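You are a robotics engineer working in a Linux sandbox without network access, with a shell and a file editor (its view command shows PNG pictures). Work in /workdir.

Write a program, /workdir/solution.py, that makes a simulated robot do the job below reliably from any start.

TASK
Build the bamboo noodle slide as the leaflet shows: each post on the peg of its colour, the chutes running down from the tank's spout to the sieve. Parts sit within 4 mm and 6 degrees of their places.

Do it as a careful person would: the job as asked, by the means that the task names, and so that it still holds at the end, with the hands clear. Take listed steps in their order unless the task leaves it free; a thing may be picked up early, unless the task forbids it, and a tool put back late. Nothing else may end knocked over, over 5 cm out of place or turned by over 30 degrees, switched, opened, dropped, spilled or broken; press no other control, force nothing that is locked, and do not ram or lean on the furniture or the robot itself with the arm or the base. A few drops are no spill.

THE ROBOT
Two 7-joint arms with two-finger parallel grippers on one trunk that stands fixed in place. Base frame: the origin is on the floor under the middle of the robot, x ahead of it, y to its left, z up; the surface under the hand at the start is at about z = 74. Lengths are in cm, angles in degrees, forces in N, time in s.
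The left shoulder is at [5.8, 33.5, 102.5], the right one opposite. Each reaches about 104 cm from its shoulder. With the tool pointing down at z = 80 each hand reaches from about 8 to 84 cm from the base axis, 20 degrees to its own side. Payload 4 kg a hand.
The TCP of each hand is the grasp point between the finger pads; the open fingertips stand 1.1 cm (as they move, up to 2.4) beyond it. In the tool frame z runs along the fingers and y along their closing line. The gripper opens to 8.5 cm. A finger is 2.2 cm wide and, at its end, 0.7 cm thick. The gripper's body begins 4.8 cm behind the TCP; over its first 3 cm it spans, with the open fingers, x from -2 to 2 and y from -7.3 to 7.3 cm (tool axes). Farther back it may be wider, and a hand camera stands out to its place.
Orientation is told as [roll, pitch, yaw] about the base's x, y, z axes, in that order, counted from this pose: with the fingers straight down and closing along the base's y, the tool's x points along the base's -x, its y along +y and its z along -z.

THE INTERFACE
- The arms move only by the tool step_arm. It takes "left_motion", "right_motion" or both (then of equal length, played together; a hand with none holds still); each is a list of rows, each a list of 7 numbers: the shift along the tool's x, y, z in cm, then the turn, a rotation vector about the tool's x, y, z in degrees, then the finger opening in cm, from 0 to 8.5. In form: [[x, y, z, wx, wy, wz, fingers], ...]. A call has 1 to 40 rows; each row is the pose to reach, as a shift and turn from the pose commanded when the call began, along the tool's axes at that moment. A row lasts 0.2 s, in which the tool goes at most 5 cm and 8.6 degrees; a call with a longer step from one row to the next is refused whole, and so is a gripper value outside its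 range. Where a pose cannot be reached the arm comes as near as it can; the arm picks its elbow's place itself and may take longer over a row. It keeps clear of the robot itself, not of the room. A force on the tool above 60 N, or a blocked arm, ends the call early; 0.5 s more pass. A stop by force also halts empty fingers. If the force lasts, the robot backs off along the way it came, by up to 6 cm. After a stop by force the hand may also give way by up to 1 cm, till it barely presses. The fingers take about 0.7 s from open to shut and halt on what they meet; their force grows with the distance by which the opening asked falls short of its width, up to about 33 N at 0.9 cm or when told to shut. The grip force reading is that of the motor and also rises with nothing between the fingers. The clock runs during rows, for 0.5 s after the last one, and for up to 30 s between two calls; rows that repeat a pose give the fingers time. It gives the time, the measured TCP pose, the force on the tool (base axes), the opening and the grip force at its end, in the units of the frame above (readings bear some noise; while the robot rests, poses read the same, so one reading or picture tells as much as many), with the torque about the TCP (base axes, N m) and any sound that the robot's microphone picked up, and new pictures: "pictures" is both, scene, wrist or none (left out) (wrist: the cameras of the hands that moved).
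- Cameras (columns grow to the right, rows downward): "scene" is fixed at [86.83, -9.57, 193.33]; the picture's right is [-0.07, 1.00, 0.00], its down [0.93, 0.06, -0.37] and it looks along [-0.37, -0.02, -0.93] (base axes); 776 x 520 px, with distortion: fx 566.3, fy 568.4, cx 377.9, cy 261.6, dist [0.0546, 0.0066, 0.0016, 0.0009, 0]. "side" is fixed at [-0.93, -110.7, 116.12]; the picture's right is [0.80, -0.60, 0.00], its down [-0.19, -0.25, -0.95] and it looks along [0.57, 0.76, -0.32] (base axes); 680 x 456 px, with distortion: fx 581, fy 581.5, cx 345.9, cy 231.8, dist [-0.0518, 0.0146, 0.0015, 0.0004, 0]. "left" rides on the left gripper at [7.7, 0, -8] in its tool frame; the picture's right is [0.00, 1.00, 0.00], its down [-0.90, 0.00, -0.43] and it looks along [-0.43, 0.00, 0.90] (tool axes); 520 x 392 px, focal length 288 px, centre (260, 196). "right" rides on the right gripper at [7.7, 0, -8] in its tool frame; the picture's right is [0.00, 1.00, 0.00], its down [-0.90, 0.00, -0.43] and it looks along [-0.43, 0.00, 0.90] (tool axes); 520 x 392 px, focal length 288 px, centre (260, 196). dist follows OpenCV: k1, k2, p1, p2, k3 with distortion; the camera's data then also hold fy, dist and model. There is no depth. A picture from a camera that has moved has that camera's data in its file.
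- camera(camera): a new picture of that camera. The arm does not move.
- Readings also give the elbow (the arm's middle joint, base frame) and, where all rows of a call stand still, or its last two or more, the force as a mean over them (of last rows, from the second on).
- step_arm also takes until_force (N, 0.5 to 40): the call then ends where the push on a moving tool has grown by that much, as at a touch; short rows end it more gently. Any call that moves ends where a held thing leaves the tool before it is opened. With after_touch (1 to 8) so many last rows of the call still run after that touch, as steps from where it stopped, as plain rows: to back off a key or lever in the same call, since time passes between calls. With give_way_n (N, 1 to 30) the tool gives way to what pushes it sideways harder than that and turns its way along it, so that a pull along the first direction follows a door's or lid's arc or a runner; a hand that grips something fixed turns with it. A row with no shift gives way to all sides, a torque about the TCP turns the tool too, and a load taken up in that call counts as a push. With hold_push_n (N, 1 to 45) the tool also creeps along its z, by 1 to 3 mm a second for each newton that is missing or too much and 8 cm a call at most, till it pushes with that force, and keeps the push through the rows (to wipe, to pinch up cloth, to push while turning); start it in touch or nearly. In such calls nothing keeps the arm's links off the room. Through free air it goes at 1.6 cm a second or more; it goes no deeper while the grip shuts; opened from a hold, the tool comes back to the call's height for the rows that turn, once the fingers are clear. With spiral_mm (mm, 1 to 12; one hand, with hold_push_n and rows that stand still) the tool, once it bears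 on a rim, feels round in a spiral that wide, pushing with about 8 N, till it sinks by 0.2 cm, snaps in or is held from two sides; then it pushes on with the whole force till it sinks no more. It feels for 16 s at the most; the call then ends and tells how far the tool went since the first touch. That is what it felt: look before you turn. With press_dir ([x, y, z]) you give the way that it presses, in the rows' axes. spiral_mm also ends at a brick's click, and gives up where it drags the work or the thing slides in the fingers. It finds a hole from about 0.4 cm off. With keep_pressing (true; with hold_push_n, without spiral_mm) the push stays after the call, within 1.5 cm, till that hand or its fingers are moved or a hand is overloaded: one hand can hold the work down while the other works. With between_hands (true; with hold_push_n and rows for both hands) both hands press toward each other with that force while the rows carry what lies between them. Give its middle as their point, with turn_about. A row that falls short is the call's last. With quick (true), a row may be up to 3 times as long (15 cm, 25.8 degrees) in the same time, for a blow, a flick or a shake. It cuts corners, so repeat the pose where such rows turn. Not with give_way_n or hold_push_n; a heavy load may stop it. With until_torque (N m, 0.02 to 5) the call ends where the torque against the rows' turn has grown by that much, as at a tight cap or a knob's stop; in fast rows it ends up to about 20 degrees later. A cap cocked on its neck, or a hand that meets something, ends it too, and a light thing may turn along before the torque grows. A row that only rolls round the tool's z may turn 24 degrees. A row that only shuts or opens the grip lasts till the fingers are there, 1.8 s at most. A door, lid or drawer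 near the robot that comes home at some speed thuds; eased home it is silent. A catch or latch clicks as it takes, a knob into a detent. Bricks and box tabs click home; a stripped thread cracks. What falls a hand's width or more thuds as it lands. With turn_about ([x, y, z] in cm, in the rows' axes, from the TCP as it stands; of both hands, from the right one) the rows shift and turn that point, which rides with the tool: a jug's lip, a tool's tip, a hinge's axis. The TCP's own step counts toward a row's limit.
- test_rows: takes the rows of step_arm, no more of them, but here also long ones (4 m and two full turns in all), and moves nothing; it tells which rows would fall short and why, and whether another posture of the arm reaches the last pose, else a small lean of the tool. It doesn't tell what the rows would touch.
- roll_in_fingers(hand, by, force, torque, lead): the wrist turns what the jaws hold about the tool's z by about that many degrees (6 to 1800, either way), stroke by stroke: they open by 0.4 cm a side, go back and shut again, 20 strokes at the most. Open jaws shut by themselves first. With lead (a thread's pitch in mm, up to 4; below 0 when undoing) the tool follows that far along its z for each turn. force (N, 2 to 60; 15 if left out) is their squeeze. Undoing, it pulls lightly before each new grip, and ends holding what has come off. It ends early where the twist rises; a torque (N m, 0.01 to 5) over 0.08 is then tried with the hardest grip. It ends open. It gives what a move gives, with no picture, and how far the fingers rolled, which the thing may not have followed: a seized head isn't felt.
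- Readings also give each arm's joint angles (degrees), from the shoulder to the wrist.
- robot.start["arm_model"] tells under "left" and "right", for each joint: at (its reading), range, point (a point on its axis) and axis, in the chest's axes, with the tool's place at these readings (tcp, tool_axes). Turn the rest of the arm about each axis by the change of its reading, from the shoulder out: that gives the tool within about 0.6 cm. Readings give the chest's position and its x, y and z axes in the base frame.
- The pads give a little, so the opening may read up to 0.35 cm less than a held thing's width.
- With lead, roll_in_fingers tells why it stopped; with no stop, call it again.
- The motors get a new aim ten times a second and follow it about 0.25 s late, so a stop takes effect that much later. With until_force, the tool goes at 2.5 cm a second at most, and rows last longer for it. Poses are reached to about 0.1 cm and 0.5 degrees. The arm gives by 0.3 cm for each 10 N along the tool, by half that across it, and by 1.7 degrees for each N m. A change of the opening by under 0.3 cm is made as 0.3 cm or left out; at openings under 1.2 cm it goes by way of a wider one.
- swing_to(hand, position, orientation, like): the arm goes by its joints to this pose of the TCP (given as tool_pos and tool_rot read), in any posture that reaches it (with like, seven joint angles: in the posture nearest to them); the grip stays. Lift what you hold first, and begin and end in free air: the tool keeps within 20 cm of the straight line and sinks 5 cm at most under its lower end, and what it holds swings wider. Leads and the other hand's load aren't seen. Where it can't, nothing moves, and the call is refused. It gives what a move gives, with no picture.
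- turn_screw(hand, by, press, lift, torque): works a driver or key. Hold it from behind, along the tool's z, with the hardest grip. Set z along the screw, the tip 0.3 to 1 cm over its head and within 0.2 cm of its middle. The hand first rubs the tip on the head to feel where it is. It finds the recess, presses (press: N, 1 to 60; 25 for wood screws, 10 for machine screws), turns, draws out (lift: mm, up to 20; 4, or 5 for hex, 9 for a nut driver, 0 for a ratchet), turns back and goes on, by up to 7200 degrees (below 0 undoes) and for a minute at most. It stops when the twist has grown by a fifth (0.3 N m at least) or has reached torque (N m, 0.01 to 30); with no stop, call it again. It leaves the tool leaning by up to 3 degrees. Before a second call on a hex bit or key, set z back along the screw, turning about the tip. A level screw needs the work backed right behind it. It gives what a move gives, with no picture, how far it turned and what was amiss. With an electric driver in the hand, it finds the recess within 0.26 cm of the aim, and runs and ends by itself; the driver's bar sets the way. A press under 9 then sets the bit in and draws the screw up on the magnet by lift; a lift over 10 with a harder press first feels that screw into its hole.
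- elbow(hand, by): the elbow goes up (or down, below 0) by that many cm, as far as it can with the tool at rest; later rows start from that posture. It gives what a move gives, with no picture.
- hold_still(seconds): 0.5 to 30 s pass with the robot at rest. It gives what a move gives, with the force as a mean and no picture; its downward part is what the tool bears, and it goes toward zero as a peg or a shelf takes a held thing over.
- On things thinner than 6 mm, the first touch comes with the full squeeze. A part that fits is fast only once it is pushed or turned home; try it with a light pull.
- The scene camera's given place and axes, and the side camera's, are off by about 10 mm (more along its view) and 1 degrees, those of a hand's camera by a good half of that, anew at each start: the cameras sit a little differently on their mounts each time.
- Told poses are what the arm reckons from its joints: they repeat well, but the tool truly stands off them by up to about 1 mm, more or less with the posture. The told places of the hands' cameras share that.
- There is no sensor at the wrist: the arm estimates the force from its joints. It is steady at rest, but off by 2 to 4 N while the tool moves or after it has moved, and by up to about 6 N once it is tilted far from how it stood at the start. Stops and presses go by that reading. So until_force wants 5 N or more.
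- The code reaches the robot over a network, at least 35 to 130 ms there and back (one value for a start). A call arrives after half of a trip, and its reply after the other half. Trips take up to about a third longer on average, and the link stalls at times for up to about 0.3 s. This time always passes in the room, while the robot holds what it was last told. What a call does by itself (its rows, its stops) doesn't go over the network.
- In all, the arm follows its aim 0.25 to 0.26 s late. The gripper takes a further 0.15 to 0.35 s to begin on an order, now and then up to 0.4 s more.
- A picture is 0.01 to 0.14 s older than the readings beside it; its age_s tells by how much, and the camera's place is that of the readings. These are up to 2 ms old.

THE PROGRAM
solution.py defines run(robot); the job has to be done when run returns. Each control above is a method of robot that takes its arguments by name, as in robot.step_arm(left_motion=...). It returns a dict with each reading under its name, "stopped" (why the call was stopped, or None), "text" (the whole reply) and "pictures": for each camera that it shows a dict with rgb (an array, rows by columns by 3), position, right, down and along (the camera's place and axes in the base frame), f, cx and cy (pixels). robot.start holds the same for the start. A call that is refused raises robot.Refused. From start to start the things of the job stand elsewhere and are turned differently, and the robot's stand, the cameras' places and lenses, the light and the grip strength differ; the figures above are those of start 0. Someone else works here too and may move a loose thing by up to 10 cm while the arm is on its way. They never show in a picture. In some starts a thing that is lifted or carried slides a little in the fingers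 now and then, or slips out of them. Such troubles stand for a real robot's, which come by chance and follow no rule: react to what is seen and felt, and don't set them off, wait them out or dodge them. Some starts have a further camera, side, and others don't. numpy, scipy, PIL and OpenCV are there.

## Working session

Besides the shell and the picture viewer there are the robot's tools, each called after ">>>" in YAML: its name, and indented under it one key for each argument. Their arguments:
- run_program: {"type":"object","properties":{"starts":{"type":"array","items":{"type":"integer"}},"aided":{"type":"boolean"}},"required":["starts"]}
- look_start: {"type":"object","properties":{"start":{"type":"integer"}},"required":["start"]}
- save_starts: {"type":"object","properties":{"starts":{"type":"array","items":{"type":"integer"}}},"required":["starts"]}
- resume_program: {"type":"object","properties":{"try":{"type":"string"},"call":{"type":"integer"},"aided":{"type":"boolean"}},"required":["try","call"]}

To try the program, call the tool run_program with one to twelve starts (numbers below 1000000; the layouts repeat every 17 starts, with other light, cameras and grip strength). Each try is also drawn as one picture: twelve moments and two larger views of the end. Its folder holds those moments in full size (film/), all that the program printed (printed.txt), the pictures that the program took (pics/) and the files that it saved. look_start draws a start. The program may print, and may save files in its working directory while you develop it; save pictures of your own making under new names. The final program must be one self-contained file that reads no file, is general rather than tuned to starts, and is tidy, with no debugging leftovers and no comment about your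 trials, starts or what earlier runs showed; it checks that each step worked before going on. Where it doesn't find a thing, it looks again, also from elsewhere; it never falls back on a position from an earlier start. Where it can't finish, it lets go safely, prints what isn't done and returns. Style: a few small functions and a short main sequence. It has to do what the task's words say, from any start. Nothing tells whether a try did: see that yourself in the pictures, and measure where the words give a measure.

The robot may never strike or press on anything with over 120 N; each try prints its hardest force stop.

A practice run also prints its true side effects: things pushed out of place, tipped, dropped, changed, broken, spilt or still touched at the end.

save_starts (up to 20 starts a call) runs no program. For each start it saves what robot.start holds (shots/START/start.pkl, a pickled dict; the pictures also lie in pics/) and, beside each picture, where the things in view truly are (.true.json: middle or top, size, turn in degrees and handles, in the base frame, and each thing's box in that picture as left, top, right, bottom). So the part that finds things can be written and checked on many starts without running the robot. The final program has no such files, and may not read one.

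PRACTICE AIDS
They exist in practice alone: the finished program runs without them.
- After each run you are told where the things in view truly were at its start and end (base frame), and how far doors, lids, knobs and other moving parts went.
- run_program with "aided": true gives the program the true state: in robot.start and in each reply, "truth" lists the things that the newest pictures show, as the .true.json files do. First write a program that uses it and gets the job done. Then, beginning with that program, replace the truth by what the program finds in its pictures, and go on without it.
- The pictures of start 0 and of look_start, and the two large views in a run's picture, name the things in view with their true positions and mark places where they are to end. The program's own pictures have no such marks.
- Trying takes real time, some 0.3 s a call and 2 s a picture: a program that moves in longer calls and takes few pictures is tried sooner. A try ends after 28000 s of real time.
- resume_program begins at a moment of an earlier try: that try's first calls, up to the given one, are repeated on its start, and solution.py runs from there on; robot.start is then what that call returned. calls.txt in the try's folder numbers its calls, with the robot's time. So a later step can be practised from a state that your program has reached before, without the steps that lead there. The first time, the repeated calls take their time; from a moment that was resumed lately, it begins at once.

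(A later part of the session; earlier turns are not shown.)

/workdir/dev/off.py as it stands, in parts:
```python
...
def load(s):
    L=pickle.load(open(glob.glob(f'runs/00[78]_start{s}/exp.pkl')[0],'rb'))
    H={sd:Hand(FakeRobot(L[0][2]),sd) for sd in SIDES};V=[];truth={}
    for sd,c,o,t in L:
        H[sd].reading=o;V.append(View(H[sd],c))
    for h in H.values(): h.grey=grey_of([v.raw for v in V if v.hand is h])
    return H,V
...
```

View /workdir/v/a.png

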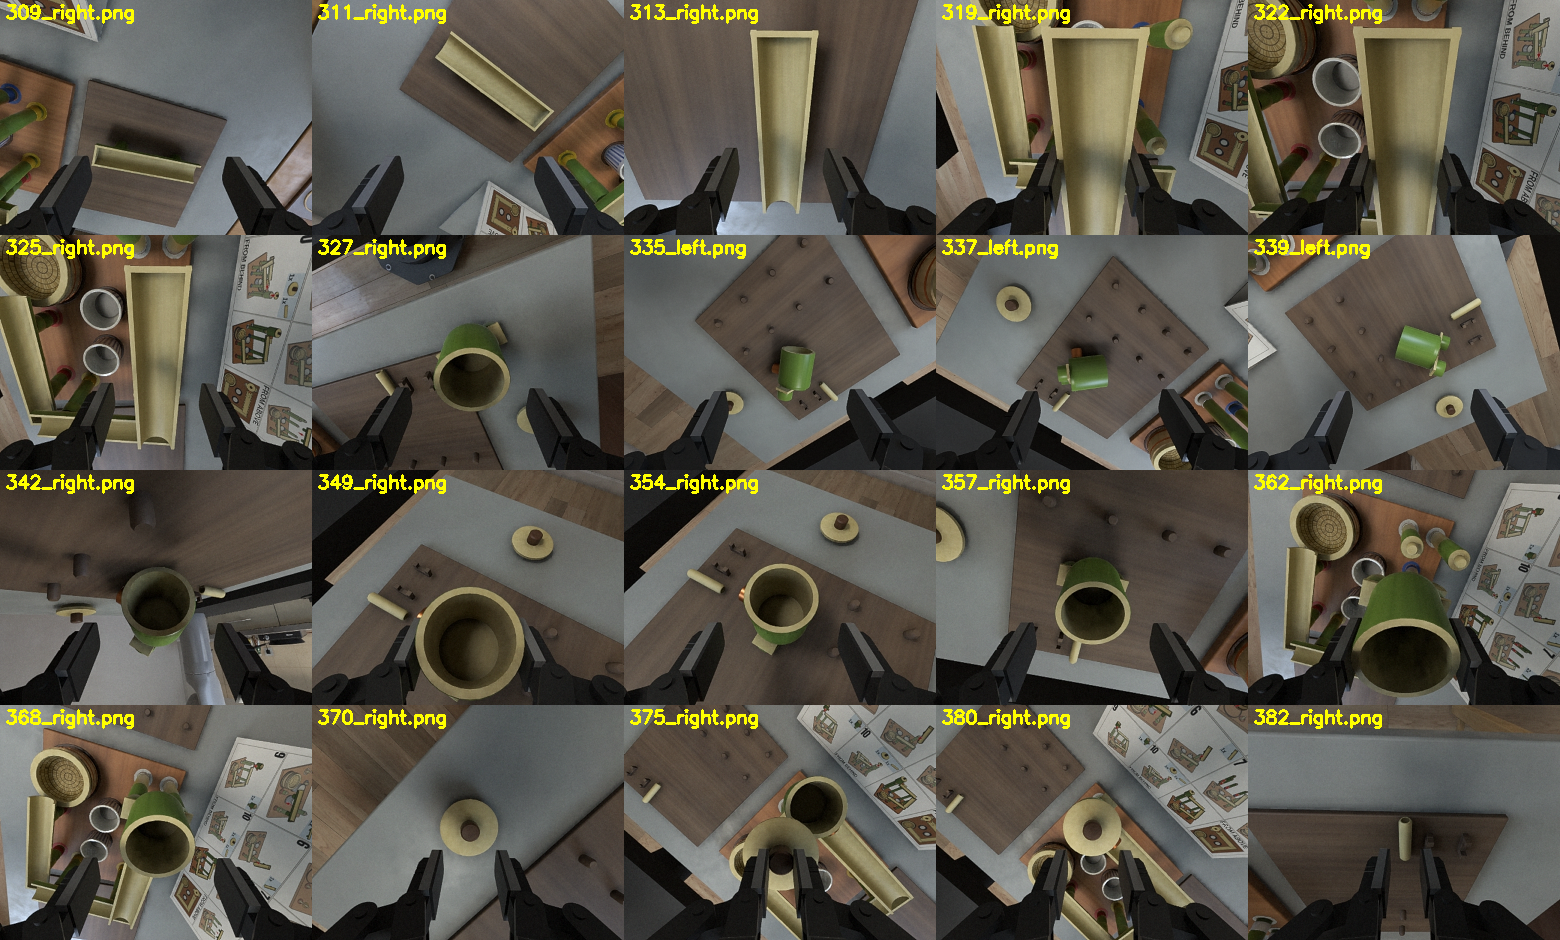

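View /workdir/v/b.png

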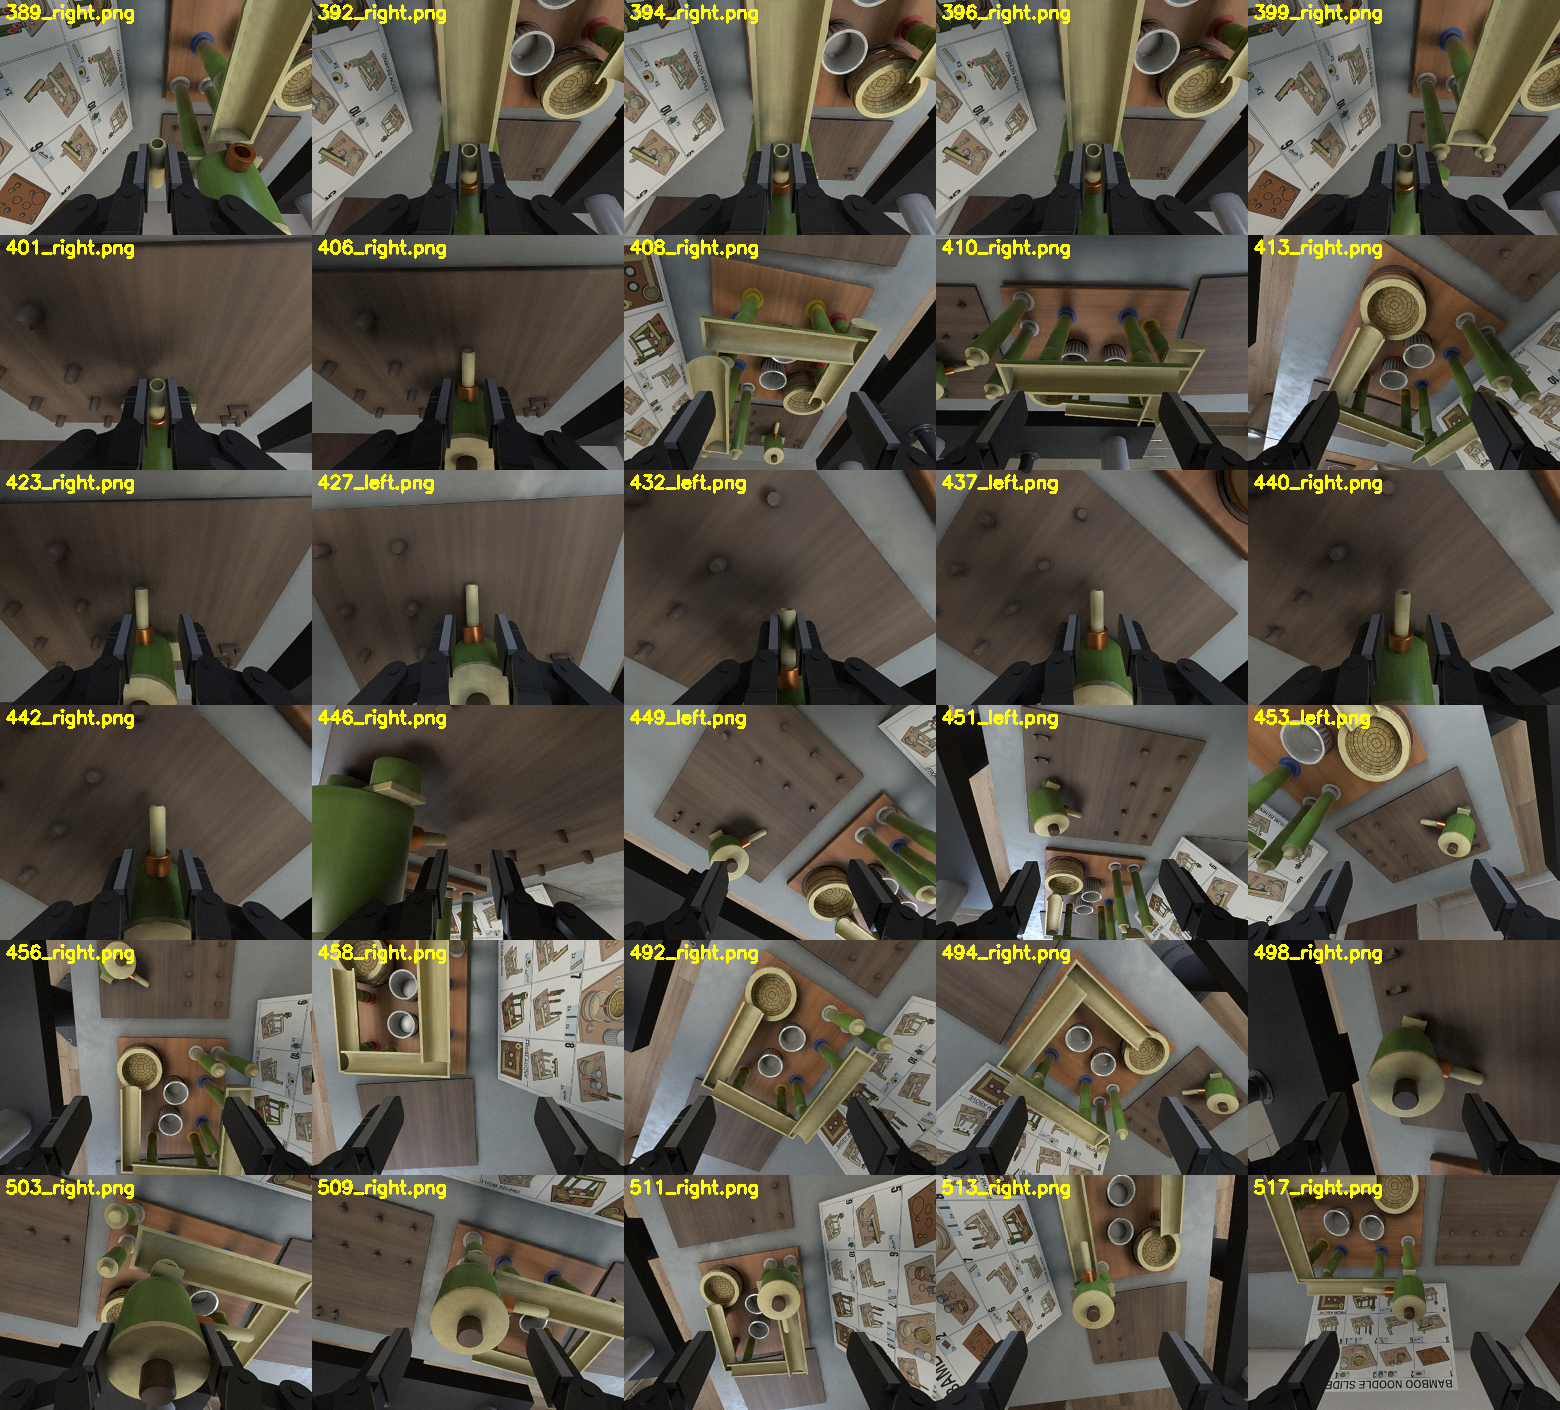

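```bash
cd /workdir; P=runs/061_start135/pics; python - <<'E'
import cv2,numpy as np,json
P='runs/061_start135/pics/'
ims=[]
for n in ['389','392','394','396','399','401']:
    im=cv2.imread(P+n+'_right.png')[200:392,190:340]
    im=cv2.resize(im,None,fx=3.4,fy=3.4,interpolation=cv2.INTER_CUBIC)
    cv2.putText(im,n,(5,20),0,0.7,(0,255,255),2); ims.append(im)
    print(n,json.load(open(P+n+'_right.json')))
cv2.imwrite('v/a.png',np.vstack([np.hstack(ims[:3]),np.hstack(ims[3:])]))
E
sed -n 338,356p runs/061_start135/calls.txt; grep -h "slide" runs/05[4-9]_start*/log.txt runs/060*/log.txt 2>/dev/null | cut -c1-150 | head -70; cat src/g_look.py | sed -n 150,291p
```

```text
389 {'position': [63.15, -28.2, 103.25], 'right': [-0.9996, -0.0249, 0.0087], 'down': [-0.0134, 0.7639, 0.6452], 'along': [-0.0227, 0.6449, -0.7639], 'f': 288.3, 'cx': 260.0, 'cy': 196.0, 'age_s': 0.024}
392 {'position': [56.37, -29.6, 101.81], 'right': [-0.9992, -0.0407, 0.0035], 'down': [-0.0279, 0.7428, 0.6689], 'along': [-0.0298, 0.6683, -0.7433], 'f': 288.3, 'cx': 260.0, 'cy': 196.0, 'age_s': 0.023}
394 {'position': [56.34, -29.48, 101.65], 'right': [-0.9992, -0.0415, 0.002], 'down': [-0.0295, 0.7393, 0.6728], 'along': [-0.0294, 0.6721, -0.7398], 'f': 288.3, 'cx': 260.0, 'cy': 196.0, 'age_s': 0.044}
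396 {'position': [56.36, -29.6, 101.64], 'right': [-0.9993, -0.0392, 0.0026], 'down': [-0.0272, 0.7368, 0.6756], 'along': [-0.0284, 0.6751, -0.7372], 'f': 288.3, 'cx': 260.0, 'cy': 196.0, 'age_s': 0.02}
399 {'position': [63.36, -28.8, 103.02], 'right': [-0.9993, -0.0389, 0.0012], 'down': [-0.0282, 0.7442, 0.6673], 'along': [-0.0268, 0.6668, -0.7447], 'f': 288.3, 'cx': 260.0, 'cy': 196.0, 'age_s': 0.041}
401 {'position': [43.17, -8.43, 83.53], 'right': [-0.9993, 0.037, -0.0134], 'down': [0.0128, 0.6276, 0.7785], 'along': [0.0372, 0.7776, -0.6276], 'f': 288.3, 'cx': 260.0, 'cy': 196.0, 'age_s': 0.033}
338 832.1 s camera
339 834.8 s step_arm
340 836.0 s step_arm
341 837.5 s step_arm
342 846.9 s step_arm
343 847.6 s step_arm
344 847.7 s camera
345 851.5 s step_arm
346 854.5 s step_arm
347 854.5 s camera
348 858.5 s step_arm
349 858.5 s camera
350 862.5 s step_arm
351 862.6 s camera
352 864.5 s step_arm
353 867.7 s step_arm
354 867.8 s camera
355 875.4 s step_arm
356 875.5 s camera
[277 667s] slide #89 0 0.2 [ 1.9 -4.   0.3] [-0.05 -0.39  0.17 -0.17  0.06 -0.08] spout [ 57.46 -17.29  94.18] yaw -110.4 tilt 90.2 
[283 680s] slide #93 0 0.2 [-0.3 -3.9  1. ] [ 0.04 -0.07  0.13 -0.11  0.16  0.13] spout [ 57.54 -17.    94.15] yaw -146.3 tilt 90.1 
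[289 693s] slide #97 0 1.05 [-2.2 -2.3  0.9] [ 0.05  0.08  0.11  0.1  -0.05 -0.3 ] spout [ 57.51 -16.83  94.32] yaw 60.5 tilt 89.9 
[291 697s] slide #98 0.1 1.6 [-1.5 -0.7  0.8] [-0.02  0.32  0.12 -0.1  -0.06  0.2 ] 17 None spout [ 57.44 -16.6   94.33] yaw -60.9 tilt 90.1 
[288 725s] slide #88 0 1.1 [ 0.5 -1.7 -0.4] [ 0.04  0.1   0.16 -0.24 -0.12  0.08] spout [51.63 -2.15 94.17] yaw -63.7 tilt 89.8 
[290 729s] slide #89 0.1 1.45 [-0.3 -0.5 -0.9] [-0.1   0.29  0.05  0.06 -0.1  -0.22] 17 None spout [51.49 -1.95 94.07] yaw 31.1 tilt 90.1 
[265 616s] slide #86 0 1.5 [-1.2  1.  -2.6] [-0.07  0.06  0.13 -0.25  0.3  -0.31] spout [ 57.62 -16.5   94.13] yaw 0.1 tilt 90.2 
[267 620s] slide #87 0.1 1.55 [-3.3 -0.1 -1.3] [ 0.01  0.32  0.11 -0.25  0.2   0.19] 17 None spout [ 57.69 -16.23  94.12] yaw 0.6 tilt 90.3 
[295 724s] slide #91 0 1.1 [ 0.1 -1.6  1.7] [ 0.01  0.12  0.19 -0.24 -0.31 -0.15] spout [ 54.77 -16.56  94.21] yaw -1.3 tilt 90.2 
[297 728s] slide #92 0.1 1.5 [0.2 0.3 1.9] [-0.04  0.24  0.01 -0.13  0.09  0.14] 17 None spout [ 54.7  -16.43  94.03] yaw -0.8 tilt 90.1 
[296 695s] slide #96 0 1.45 [ 1.1  0.3 -2.7] [ 0.06  0.14  0.1   0.18 -0.06 -0.15] spout [51.68 -2.3  94.12] yaw -1.7 tilt 90.2 
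[298 700s] slide #97 0.1 1.3 [ 1.1 -1.1 -0.9] [ 0.05  0.32  0.1  -0.25  0.19  0.12] 17 None spout [51.65 -2.13 94.11] yaw -2.2 tilt 89.7 
[300 704s] slide #98 0 1.35 [ 0.1  0.8 -2.1] [-0.1   0.29  0.09  0.14  0.23  0.02] 17 None spout [51.5  -2.15 94.11] yaw -1.6 tilt 90.1 
[332 811s] slide #99 0 1.4 [-0.6 -0.9  0.3] [ 0.02  0.05  0.03 -0.06 -0.15 -0.02] spout [ 55.53 -17.3   94.05] yaw -23.5 tilt 90.1 
[334 815s] slide #100 0.1 1.5 [-0.1 -0.2  0.2] [-0.04  0.34  0.16  0.03  0.05  0.07] 17 None spout [ 55.46 -17.    94.19] yaw 148.9 tilt 90.0 
[306 757s] slide #89 0 1.2 [ 0.5 -1.3  0.7] [-0.01  0.14  0.19  0.16 -0.12  0.19] spout [ 55.1  -17.14  94.21] yaw 1.0 tilt 89.8 
[308 761s] slide #90 0.1 1.5 [ 0.8 -1.7  0.1] [-0.03  0.22  0.06 -0.14  0.07 -0.11] 17 None spout [ 55.07 -17.07  94.07] yaw 0.2 tilt 90.1 
[279 700s] slide #87 0 1.25 [-0.1  0.1 -1.4] [-0.13 -0.02  0.1   0.21 -0.01  0.13] spout [ 36.96 -17.45  94.12] yaw 86.5 tilt 90.0 
[281 704s] slide #88 0.1 1.4 [-0.1  1.9 -0.2] [-0.27  0.04  0.08 -0.36 -0.24 -0.02] 17 None spout [ 36.83 -17.4   94.09] yaw -56.7 tilt 89.8 
[302 720s] slide #90 0 1.0 [0.4 0.5 0.1] [ 0.    0.09  0.08  0.02 -0.13 -0.13] spout [ 55.22 -17.3   94.1 ] yaw 0.5 tilt 90.0 
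[304 724s] slide #91 0.1 1.5 [1.5 2.7 0. ] [-0.1   0.35  0.07 -0.08  0.07  0.37] 17 None spout [ 55.1  -17.03  94.09] yaw 0.8 tilt 89.9 
[340 839s] slide #93 0 1.35 [ 0.8  0.  -2.2] [-0.12 -0.01  0.16  0.17 -0.33 -0.24] spout [ 38.52 -14.38  94.17] yaw 27.5 tilt 89.7 
[342 843s] slide #94 0.1 1.45 [-0.5 -1.9 -2.7] [-0.27  0.03  0.16 -0.07  0.05  0.36] 17 None spout [ 38.36 -14.36  94.18] yaw -127.8 tilt 90.1 
[290 700s] slide #92 0 1.15 [-0.2 -0.8  0.6] [ 0.05  0.05  0.13 -0.33 -0.16 -0.13] spout [60.29 -7.28 94.14] yaw 179.8 tilt 89.7 
[292 704s] slide #93 0.1 1.3 [-1.  -0.7  0.8] [-0.08  0.29  0.12  0.27  0.12  0.05] 17 None spout [60.15 -7.02 94.14] yaw 178.9 tilt 90.3 
[294 708s] slide #94 0 1.3 [-1.4 -0.8  0.6] [-0.02  0.29  0.04 -0.03 -0.07  0.1 ] 17 None spout [60.21 -7.03 94.06] yaw 179.5 tilt 90.0 
[296 712s] slide #95 -0.1 1.35 [-1.7 -0.1  1.8] [ 0.07  0.35 -0.06 -0.13  0.13 -0.05] 17 None spout [60.3  -6.97 93.95] yaw 179.5 tilt 89.9 
[264 617s] slide #86 0 1.5 [-2.  -1.5 -1. ] [ 0.05  0.12  0.05 -0.41  0.11 -0.14] spout [ 60.51 -21.65  94.06] yaw -105.7 tilt 89.6 
[266 621s] slide #87 0.1 1.45 [-1.5 -1.1  0.5] [-0.09  0.29  0.13  0.2  -0.17 -0.04] 17 None spout [ 60.38 -21.46  94.15] yaw 49.7 tilt 90.2 
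[306 755s] slide # 1.2 [-0.4 -3.2 -0.1] [ 0.05  0.06  0.11  0.07 -0.    0.19]
[308 759s] slide # twist 1.6 [-0.8 -1.7 -1.1] [-0.06  0.38  0.14 -0.03 -0.1  -0.31] None
[329 805s] slide # 0.2 [-0.9 -4.4  3.3] [ 0.12 -0.15  0.35 -0.03 -0.2  -0.06]
[335 818s] slide # 1.45 [ 0.8  0.6 -0.3] [ 0.05  0.14  0.14  0.22  0.2  -0.01]
[337 822s] slide # twist 1.55 [ 0.7 -1.7 -0.2] [-0.1   0.31  0.15  0.13 -0.3  -0.1 ] None
[358 868s] slide # 0.2 [-1.  -5.2  3.3] [ 0.02 -0.07  0.34 -0.1   0.    0.2 ]
[364 881s] slide # 0.8 [ 1.1 -1.4 -0.1] [ 0.04  0.1   0.09  0.07  0.01 -0.14]
[366 886s] slide # twist 1.45 [-0.4 -0.5 -0.1] [-0.06  0.35  0.17 -0.13 -0.1   0.26] None


def vantage_points(hand, target, room, height):
    """The poses from which a hand's camera can look down on a point from a height above it."""
    poses = np.array([viewpoint(target + height * (UP - np.tan(np.radians(off)) * turn(z=yaw)[:3, 0]), yaw, off)
                      for off in (22, 38) for yaw in range(0, 360, 20)])
    poses = poses[slack(hand.side, poses) > 12]
    return [T for T in poses if min(room.gaps(hand.side, T, gripper_boxes(0, WIDE_OPEN))) > 2.5]


def look_around(bench, target, count, hands, height=29):
    """Views of a point from sides far apart, by whichever of the hands has most choice."""
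    def novelty(T):
        return min([angle(T[:3, 0], other[:3, 0]) for other in chosen], default=0) + 40 * bench.random.random()

    choices = {hand: vantage_points(hand, target, bench.room(), height) for hand in hands}
    hand, chosen, views = max(hands, key=lambda hand: len(choices[hand])), [], []
    for _ in choices[hand][:count]:
        chosen.append(max(choices[hand], key=novelty))
    make_way(bench, hand)
    for T in sorted(chosen, key=lambda T: abs(course_of(hand.side, T)[5] - hand.course[5])):
        travel(bench, hand, T)
        views.append(hand.look())
    return views


def shows(views, thing, others):
    """Whether enough of a thing's edges lie open to the views to judge it by."""
    return edge_count([thing], [view for view in views if view.inside(view.project(thing.centre)[0])], others) > 40


def recheck(bench, views, things):
    """Counts those of the things as lost that the views should show but don't, from the top down."""
    for thing in sorted(things, key=lambda thing: -thing.centre[2]):
        others = bench.things(thing)
        if not bench.carries(thing) and shows(views, thing, others):
            match = refit(thing, views, others, (0.2, 0.2, 0.15, 2, 2, 2))[1]
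            if match < GONE:
                note("gone", round(match, 2), desc(thing))  # DEV
                snap("gone", views[0], [thing], others)  # DEV
                bench.lose(thing)


def confirm(bench, index, views, aside=0.4):
    """Measures a built part; it is built no longer if it sits wrong, also when looked at from other sides."""
    thing, others = bench.built[index], bench.things(bench.built[index])
    for again in (False, True):
        if again:
            views = views + look_around(bench, thing.centre, 3, [views[0].hand], height=26)
        change, match = track([thing], views, others, FLAT * (0.12, 0.12, 1, 1, 1, 1), (0.5, 0.5, 0.5, 4, 4, 3))
        seen = as_coloured(thing.after(change), views, others)
        snap("placed", views[-1], [seen], others, index, round(match, 2), gap(thing.T, seen.T), gap(bench.goal(STEPS[index]), seen.T)[:3])  # DEV
        if match > THERE and sits_at(seen, bench.goal(STEPS[index]), aside):
            return bench.seat(index, seen)
    bench.remove(thing)
    (bench.loose if match > THERE else bench.lost).append(seen)
    raise Trouble(f"the {thing.shape.name} does not sit in its place")


def spouts_in_chutes(bench, views):
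    """Guesses of the spout on the floor of a chute; a chute's own edges resemble it, so they have to match well."""
    others = bench.things()
    poses = [chute.T @ BED @ shift(x) @ turn(y=90) for chute in bench.placed(CHUTE) for x in np.arange(-6.5, 9, 0.75)]
    fits = [refit(Thing(SPOUT, T), views, others, (0.15, 0.15, 0.4, 1.5, 1.5, 0.1), T) for T in poses]
    return [Guess(match, spout) for spout, match in fits if match > 0.42 and edge_count([spout], views, others) > 60]


def find_missing(bench, views, area, least):
    for shape in bench.missing():
        hints = [thing for thing in bench.lost if thing.shape is shape]
        rivals = spouts_in_chutes(bench, views) if shape is SPOUT else []
        score, thing = best_of([search(shape, views, bench.things(), area, hints), *rivals])
        note("search", round(score, 2), desc(thing), truth_near(thing))  # DEV
        if score > least:
            bench.add(thing)


def survey(bench, scatter):
    """Finds the base, calibrates the cameras on it and finds everything else."""
    bench.base = None
    views = sweep(bench, scatter)
    for hand in bench.hands:
        hand.grey = grey_of([view.raw for view in views if view.hand is hand])
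    bench.base = find_base(views)
    bench.fixtures = [find_leaflet(views, bench.base)]
    for hand in bench.hands[::-1]:
        views += look_around(bench, bench.base.centre, 2, [hand])
    bench.base = calibrate(bench.hands, views, bench.base)
    bench.fixtures = [find_leaflet(views, bench.base)]
    bench.area = Evidence(views, [bench.base], *WORK_AREA).table()
    bench.fixtures += find_trays(views, bench.things(), bench.area)
    note("base", desc(bench.base), bench.area.ravel(), *map(desc, bench.fixtures))  # DEV
    find_missing(bench, views, bench.area, LEAST)
    bench.surveyed = True


def follow_base(bench):
    """Finds the base again, with all that is built on it."""
    views = look_around(bench, bench.base.centre, 3, bench.hands)
    site = [bench.base, *bench.built.values()]
    guesses = [T @ end @ inv(bench.base.T) for end in (SAME, turn(z=180))
               for T in Evidence(views, [], *bench.area).candidates(BASE, 0, TABLE_TOP, 2)]
    change, match = track(site, views, bench.things(*site), FLAT * 0.3, FLAT * 1.5, [SAME, *guesses])
    note("follow", round(match, 2), gap(bench.base.T, change @ bench.base.T))  # DEV
    if match > THERE:
        bench.move_base(change)
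    recheck(bench, views, [*bench.loose, *bench.built.values()])


def overview(bench):
    return look_around(bench, bench.base.centre + 8 * UP, 4, bench.hands, height=32)


def find_on_slide(bench, views):
    """Looks for what is missing about its own place, and for the spout also in the sieve."""
    for shape in bench.missing():
        poses = list(bench.vacancies(shape).values())
        poses += [sieve.T @ T for sieve in bench.placed(SIEVE) for T in IN_SIEVE if shape is SPOUT]
        guess = best_of([Guess(-1, None), *(judged(Thing(shape, T), views, bench.things()) for T in poses)])
        note("nooks", round(guess.score, 2), guess.thing and desc(guess.thing))  # DEV
        if guess.score > SURE:
            bench.add(right_way_round(guess, views, bench.things()).thing)


def look_for_missing(bench):
    """Looks for what is missing: near where it was last seen, then all over the table, then on the slide."""
    if bench.base in bench.lost:
        bench.lost.remove(bench.base)
        follow_base(bench)
    if bench.lost:
        low, high = bench.area
        middle = np.clip(bench.lost[0].centre[:2], low + 3, high - 3)
        views = look_around(bench, np.r_[middle, TABLE_TOP + 2], 3, bench.hands)
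        recheck(bench, views, [*bench.loose, *bench.built.values()])
        find_missing(bench, views, np.clip([middle - 20, middle + 20], low, high), SURE)
    if bench.missing():
        views = sweep(bench, scatter=4)
        recheck(bench, views, [*bench.loose, *bench.built.values()])
        find_missing(bench, views, bench.area, LEAST)
    if bench.missing() and bench.built:
        find_on_slide(bench, overview(bench))
    bench.lost = []
```

View /workdir/v/a.png

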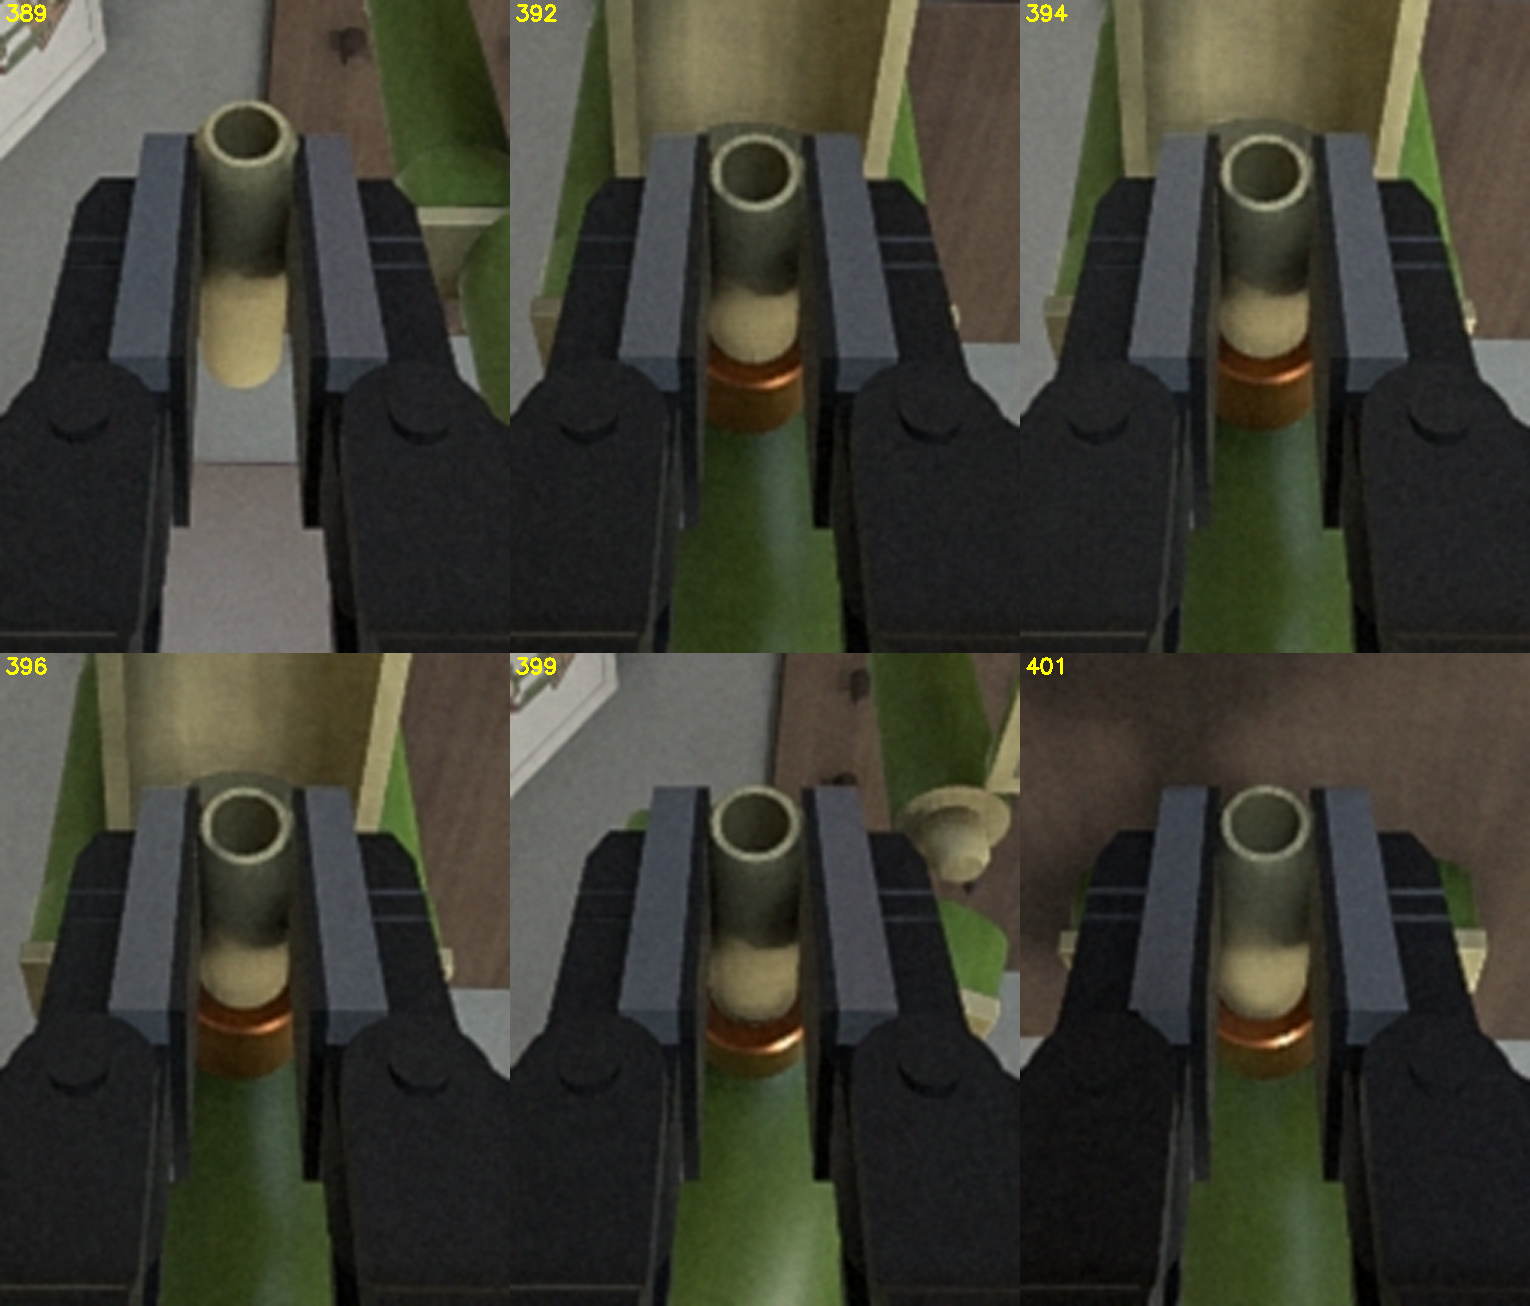

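```bash
cd /workdir; ls dev; cat src/d_arm.py | sed -n 1,75p; sed -n 1,60p src/c_sight.py; grep -n "SPOUT" src/*.py | cut -c1-200; sed -n '/^def track/,/^def /p' src/c_sight.py
```

```text
all4.sh
cal0.pkl
cal1.pkl
cal10.pkl
cal11.pkl
cal12.pkl
cal13.pkl
cal14.pkl
cal15.pkl
cal16.pkl
cal2.pkl
cal3.pkl
cal4.pkl
cal5.pkl
cal6.pkl
cal7.pkl
cal8.pkl
cal9.pkl
ed.py
ends.py
extra_spout.py
found0.pkl
found1.pkl
found10.pkl
found11.pkl
found12.pkl
found13.pkl
found14.pkl
found15.pkl
found16.pkl
found2.pkl
found3.pkl
found4.pkl
found5.pkl
found6.pkl
found7.pkl
found8.pkl
found9.pkl
miss.py
mk.sh
ms.py
off.py
ortho.py
pix.pkl
res.py
rp.py
shp.py
stage74.py
stage74b.py
stage_roll.py
survey0.py
sv.py
t1.py
t10.py
t11.py
t12.py
t13.py
t14.py
t15.py
t16.py
t17.py
t18.py
t19.py
t2.py
t20.py
t21.py
t22.py
t23.py
t24.py
t25.py
t26.py
t27.py
t28.py
t29.py
t3.py
t30.py
t31.py
t32.py
t4.py
t40.py
t41.py
t42.py
t43.py
t44.py
t45.py
t46.py
t5.py
t50.py
t6.py
t60.py
t61.py
t62.py
t63.py
t7.py
t8.py
t9.py
tail.py
tr.sh
unused.py
z.py
z2.py


# ---------------------------------------------------------------- arms

SIDES = {"left": 1, "right": -1}
UPPER_ARM, FOREARM, WRIST_TO_TCP = 42.08, 31.44, 30.95
JOINT_LIMITS = np.array([175, 126, 175, 145, 175, 117, 175])
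JOINT_SIGNS = {"left": np.array([-1, 1, 1, 1, 1, 1, 1]), "right": np.array([1, 1, -1, 1, -1, 1, -1])}
WIDE_OPEN = 8.5


class Trouble(Exception):
    """A step did not go as it should."""


def shoulder(side):
    return np.array([6, 33.5 * SIDES[side], 102.5])


def posture(side, poses):
    """For tool poses: the joint angles with the elbow up, the reach to spare, and the elbow's and wrist's places."""
    wrist = poses[:, :3, 3] - WRIST_TO_TCP * poses[:, :3, 2] - shoulder(side)
    span, n = norm(wrist, axis=1, keepdims=True), unit(wrist)
    along = np.minimum((UPPER_ARM ** 2 - FOREARM ** 2 + span ** 2) / (2 * span), UPPER_ARM - 0.01)
    elbow = along * n + np.sqrt(UPPER_ARM ** 2 - along ** 2) * unit(UP - n * n[:, 2:])
    u, f, hinge = unit(elbow), unit(wrist - elbow), unit(np.cross(UP, n))
    N = np.stack([np.cross(hinge, f), hinge, f], 1) @ poses[:, :3, :3]
    joints = [np.arctan2(n[:, 1], n[:, 0]), np.arcsin((np.cross(UP, u) * hinge).sum(1).clip(-1, 1)), 0 * n[:, 0],
              np.arccos((u * f).sum(1).clip(-1, 1)), np.arctan2(N[:, 1, 2], N[:, 0, 2]),
              np.arccos(N[:, 2, 2].clip(-1, 1)), np.arctan2(-N[:, 2, 1], N[:, 2, 0])]
    return (np.degrees(joints).T * JOINT_SIGNS[side], UPPER_ARM + FOREARM - span[:, 0],
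            elbow + shoulder(side), wrist + shoulder(side))


def slack(side, poses):
    """How far tool poses keep from the arm's limits, a straight wrist and the robot's body, roughly in degrees."""
    joints, spare, _, wrist = posture(side, np.reshape(poses, (-1, 4, 4)))
    to_limits = ((JOINT_LIMITS - np.abs(joints)) * (1, 1, 1, 1, 0.4, 1, 0.5)).min(1)
    to_body = np.hypot(wrist[:, 0] - 6, np.maximum(wrist[:, 1] * SIDES[side], 0)) - 15
    least = np.min([to_limits, 6 * spare, 2 * (joints[:, 5] - 12), 4 * to_body], axis=0)
    return least.reshape(np.shape(poses)[:-2])


def course_of(side, T, roll=None):
    """A tool pose as place, lean and yaw; the yaw is counted on past a full turn as the last joint's roll is."""
    lean = unit(np.cross(-UP, T[:3, 2])) * angle(-UP, T[:3, 2])
    yaw = heading(-(turn(*-lean) @ T)[:3, 0])
    joints, _, _, wrist = posture(side, T[None])
    rough = heading(wrist[0] - shoulder(side)) + 180 - SIDES[side] * (joints[0, 6] if roll is None else roll)
    return np.r_[T[:3, 3], lean[:2], yaw + 360 * np.round((rough - yaw) / 360)]


def poses_of(courses):
    flat = np.reshape(courses, (-1, 6))
    turns = (Rotation.from_rotvec(flat[:, 3:] * (1, 1, 0), degrees=True)
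             * Rotation.from_rotvec(flat[:, 3:] * (0, 0, 1), degrees=True))
    poses = np.tile(SAME, (len(flat), 1, 1))
    poses[:, :3, :3], poses[:, :3, 3] = turns.as_matrix(), flat[:, :3]
    return (poses @ FINGERS_DOWN).reshape(*np.shape(courses)[:-1], 4, 4)


def paced(courses, pace):
    """The poses of rows that follow courses at so many cm a row at the most, easing in and out."""
    gaps = np.diff(courses, axis=0)
    rows = np.r_[0, np.cumsum(np.maximum(norm(gaps[:, :3], axis=1) / pace, norm(gaps[:, 3:], axis=1) / 8) + 1e-6)]
    count = int(np.ceil(rows[-1])) + 2 if rows[-1] > 0.5 else 1
    speed = np.minimum(np.minimum(np.arange(count), np.arange(count)[::-1]) + 1, 3)
    at = rows[-1] * np.cumsum(speed) / speed.sum()
    return poses_of(np.transpose([np.interp(at, rows, column) for column in np.transpose(courses)]))


class Hand:
    """One arm: its last reading, its camera's true mounting and what it holds (in the tool's frame)."""

    def __init__(self, robot, side):


# ---------------------------------------------------------------- pictures

# For each paint: hue, saturation, spread along and across the hue, log brightness and its spread, contrast with
# the surroundings and its spread, and how common the paint is.
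COLOURS = np.array([
    (76, 0.43, 0.10, 0.060, 4.50, 0.45, -0.05, 0.35, 1.0),
    (46, 0.28, 0.07, 0.022, 5.10, 0.45, 0.25, 0.35, 1.0),
    (34, 0.38, 0.08, 0.022, 4.85, 0.40, 0.00, 0.25, 1.0),
    (24, 0.41, 0.06, 0.018, 5.20, 0.22, 0.00, 0.12, 3.0),
    (23, 0.60, 0.08, 0.035, 4.70, 0.40, 0.10, 0.35, 0.3),
    (22, 0.26, 0.08, 0.020, 4.65, 0.30, -0.20, 0.30, 3.0),
    (5, 0.56, 0.08, 0.040, 4.90, 0.45, 0.00, 0.30, 0.3),
    (45, 0.60, 0.08, 0.028, 4.90, 0.45, 0.10, 0.30, 0.3),
    (226, 0.40, 0.12, 0.050, 4.70, 0.50, -0.10, 0.35, 0.3),
    (30, 0.03, 0.05, 0.025, 5.25, 0.35, 0.35, 0.25, 1.0),
    (30, 0.01, 0.05, 0.030, 4.95, 0.30, 0.00, 0.12, 3.0),
    (30, 0.05, 0.12, 0.060, 3.70, 0.55, -0.20, 0.45, 2.0)])
CELL, BORDER = 0.5, 50
gripper_of = lru_cache(64)(make_gripper)


def features(rgb):
    """Two opponent colour axes, log brightness and contrast for each pixel."""
    r, g, b = np.moveaxis(rgb, -1, 0)
    top = rgb.max(-1) + 8
    around = cv2.medianBlur(np.clip(top[::2, ::2], 0, 255).astype("u1"), 15)
    around = cv2.resize(around, top.shape[::-1]).astype("f4")
    return (r - (g + b) / 2) / top, 0.866 * (g - b) / top, np.log(top), np.log(top / around)


def paint_odds(rgb):
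    """How likely each paint is at each pixel, from 0 to 255."""
    a, b, light, contrast = features(rgb)
    odds = [np.full_like(a, 2e-3)]
    for hue, saturation, along, across, bright, bright_by, lift, lift_by, share in COLOURS.astype("f4"):
        cos, sin = np.cos(np.radians(hue)), np.sin(np.radians(hue))
        off = (((a * cos + b * sin - saturation) / along) ** 2 + ((b * cos - a * sin) / across) ** 2
               + ((light - bright) / bright_by) ** 2 + ((contrast - lift) / lift_by) ** 2)
        odds.append(share / (along * across * bright_by * lift_by) * (1 + off / 8) ** -6)
    odds = np.array(odds) / sum(odds)
    odds[WOOD] += 0.4 * odds[PALE]
    odds[PALE] += 0.8 * odds[WHITE] * (light > 5.45)
    slope = np.hypot(*np.gradient(light)) + np.hypot(*np.gradient(a)) + np.hypot(*np.gradient(b))
    edge = cv2.dilate(slope ** 4 / (slope ** 4 + 0.04 ** 4), np.ones((3, 3)))
    return (255 * np.array([*odds, odds[WHITE] + odds[GREY], edge]).clip(0, 1)).astype("u1")


def grey_of(pictures):
    """The colour that grey has in a camera's pictures."""
    pixels = np.vstack([rgb[::4, ::4].reshape(-1, 3) for rgb in pictures]).astype(float)
    pixels = pixels[(pixels.min(1) > 85) & (pixels.max(1) < 245)]
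    tints, grey = pixels / pixels.mean(1, keepdims=True), np.ones(3)
    for reach in (0.16, 0.12, 0.08, 0.08):
        grey = np.median(tints[norm(tints - grey, axis=1) < reach], axis=0)
    return grey


class View:
src/b_parts.py:12:SPOUT_HEIGHT = 3.42
src/b_parts.py:88:    solids = [Lathe(SAME, body), Lathe(shift(z=SPOUT_HEIGHT) @ turn(y=90), boss),
src/b_parts.py:164:BASE, CHUTE, TANK, LID, SPOUT = make_base(), make_chute(), make_tank(), make_lid(), make_spout()
src/b_parts.py:206:    add(SPOUT, steps[tank].T @ shift(5.6, 0, SPOUT_HEIGHT) @ turn(y=90), 1.5,
src/b_parts.py:207:        [(tank, (x, 0, SPOUT_HEIGHT)) for x in (3, 4.5)], (-1, 0, 0))
src/e_bench.py:10:KIT = {CHUTE: 3, TUB: 1, SIEVE: 1, TANK: 1, CUP: 2, **{post: 2 for post in POSTS.values()}, LID: 1, SPOUT: 1}
src/e_bench.py:112:        up = T[:3, :3] @ rest[2, :3] if thing.shape is not SPOUT else unit(UP - T[:3, 2] * T[2, 2])
src/g_look.py:213:    fits = [refit(Thing(SPOUT, T), views, others, (0.15, 0.15, 0.4, 1.5, 1.5, 0.1), T) for T in poses]
src/g_look.py:220:        rivals = spouts_in_chutes(bench, views) if shape is SPOUT else []
src/g_look.py:267:        poses += [sieve.T @ T for sieve in bench.placed(SIEVE) for T in IN_SIEVE if shape is SPOUT]
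src/h_task.py:199:    home = twist_home(hand, place, way, step.depth) if step.shape is SPOUT else lower_home(hand, place, step.depth)
src/h_task.py:325:    for chute in bench.placed(CHUTE) if spout.shape is SPOUT else ():
```

```bash
cd /workdir; cat dev/mk.sh; grep -h -B3 -A3 "slide" runs/054_start105/log.txt | cut -c1-220; ls runs/054_start105 | head -20; ls runs/054_start105/pics | tail -40 | tr '\n' ' '; ls -t dev/*.py | head -8
```

```text
cd /workdir; if [ "$1" = final ]; then cat src/*.py | grep -v '# DEV$' > solution.py; else cat src/*.py dev/tail.py > solution.py; fi; python -c "import solution"; wc -l solution.py
[274 660s] site #87 0.37 [ 0.1  -0.02  0.   -0.    0.   -0.06] base [ 49.38 -23.61  75.71] yaw -89.8 tilt 0.0 
[274 660s] support #88 0.45 [ 0.07  0.03 -0.   -0.    0.   -0.57] tank [ 57.6  -12.12  94.6 ] yaw -91.0 tilt 0.0 
[275 664s] travel right [ 57.4  -20.51  96.05] None [-0.06 -0.03  0.02  0.07 -0.06  0.08] [ 31.7  36.   29.6  75.5 -14.6  73.3 -93.7]
[277 667s] slide #89 0 0.2 [ 1.9 -4.   0.3] [-0.05 -0.39  0.17 -0.17  0.06 -0.08] spout [ 57.46 -17.29  94.18] yaw -110.4 tilt 90.2 
[277 667s] MISS (0, 0)
[279 672s] travel right [ 64.32 -16.51  97.25] None [-0.05 -0.06  0.   -0.33  0.05 -0.43] [ 28.1  46.4  27.9  52.7 -17.4  85.1 -96.9]
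[280 672s] load #90 0.61 [ 0.04  0.01  0.05 -0.01 -0.87  0.13] 1.15 spout [ 64.48 -15.53  95.19] yaw 87.5 tilt 88.8 
[280 672s] site #91 0.37 [-0.06 -0.04  0.    0.    0.    0.23] base [ 49.35 -23.69  75.71] yaw -89.5 tilt 0.0 
[280 672s] support #92 0.48 [-0.09  0.01 -0.    0.   -0.    1.42] tank [ 57.45 -12.14  94.6 ] yaw -89.4 tilt 0.0 
[281 677s] travel right [ 57.43 -20.5   96.1 ] None [ 0.07 -0.01 -0.02  0.   -0.16  0.27] [ 31.7  35.9  28.8  75.5 -13.3  73.3 -93.1]
[283 680s] slide #93 0 0.2 [-0.3 -3.9  1. ] [ 0.04 -0.07  0.13 -0.11  0.16  0.13] spout [ 57.54 -17.    94.15] yaw -146.3 tilt 90.1 
[283 680s] MISS (0, 0)
[285 686s] travel right [ 64.37 -16.5   97.3 ] None [-0.05 -0.05  0.07  0.   -0.16  0.17] [ 28.3  46.8  27.4  51.8 -16.   85.6 -96.7]
[286 686s] load #94 0.59 [  0.24  -0.     0.33  -0.03 -11.     0.27] 1.15 spout [ 64.51 -15.45  95.04] yaw 91.3 tilt 79.0 
[286 686s] site #95 0.39 [-0.01  0.01  0.    0.    0.   -0.05] base [ 49.33 -23.67  75.71] yaw -89.6 tilt 0.0 
[286 686s] support #96 0.48 [-0.01 -0.   -0.    0.   -0.   -0.18] tank [ 57.43 -12.14  94.6 ] yaw -89.6 tilt 0.0 
[287 690s] travel right [ 57.38 -20.18  96.55] None [ 0.    0.02  0.01 -0.1   0.05 -0.2 ] [ 38.6  39.   31.9  71.7  -5.2  76.8 -99.9]
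[289 693s] slide #97 0 1.05 [-2.2 -2.3  0.9] [ 0.05  0.08  0.11  0.1  -0.05 -0.3 ] spout [ 57.51 -16.83  94.32] yaw 60.5 tilt 89.9 
[291 697s] slide #98 0.1 1.6 [-1.5 -0.7  0.8] [-0.02  0.32  0.12 -0.1  -0.06  0.2 ] 17 None spout [ 57.44 -16.6   94.33] yaw -60.9 tilt 90.1 
[295 702s] placed #99 17 0.52 [-0.04 -0.02  0.05  3.35 -0.   -0.79] [-0.04 -0.02  0.05] spout [ 57.42 -16.94  94.07] yaw 89.6 tilt 93.4 
[296 705s] travel right [ 46.45 -28.65 107.24] None [ 0.06 -0.11 -0.01  0.04 -0.14  0.21] [  38.5   17.    41.5   85.3   -8.    83.8 -117.3]
[298 709s] travel right [ 53.73 -27.36 107.24] None [ 0.02  0.06 -0.03 -0.14 -0.01 -0.01] [ 23.5  22.2  23.9  75.3  -6.6  81.6 -40.6]
calls.txt
film
film.png
log.txt
pics
printed.txt
replies.txt
snaps.pkl
solution.py
states.pkl
281_right.json 281_right.png 283_right.json 283_right.png 289_right.json 289_right.png 295_right.json 295_right.png 297_right.json 297_right.png 302_right.json 302_right.png 308_right.json 308_right.png 310_right.json 310_right.png 315_right.json 315_right.png 318_right.json 318_right.png 322_right.json 322_right.png 325_right.json 325_right.png 328_right.json 328_right.png 331_right.json 331_right.png 333_right.json 333_right.png 337_right.json 337_right.png 339_right.json 339_right.png 342_right.json 342_right.png 344_right.json 344_right.png 346_right.json 346_right.png dev/t63.py
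dev/unused.py
dev/t62.py
dev/t60.py
dev/stage74b.py
dev/t61.py
dev/stage74.py
dev/t45.py
```

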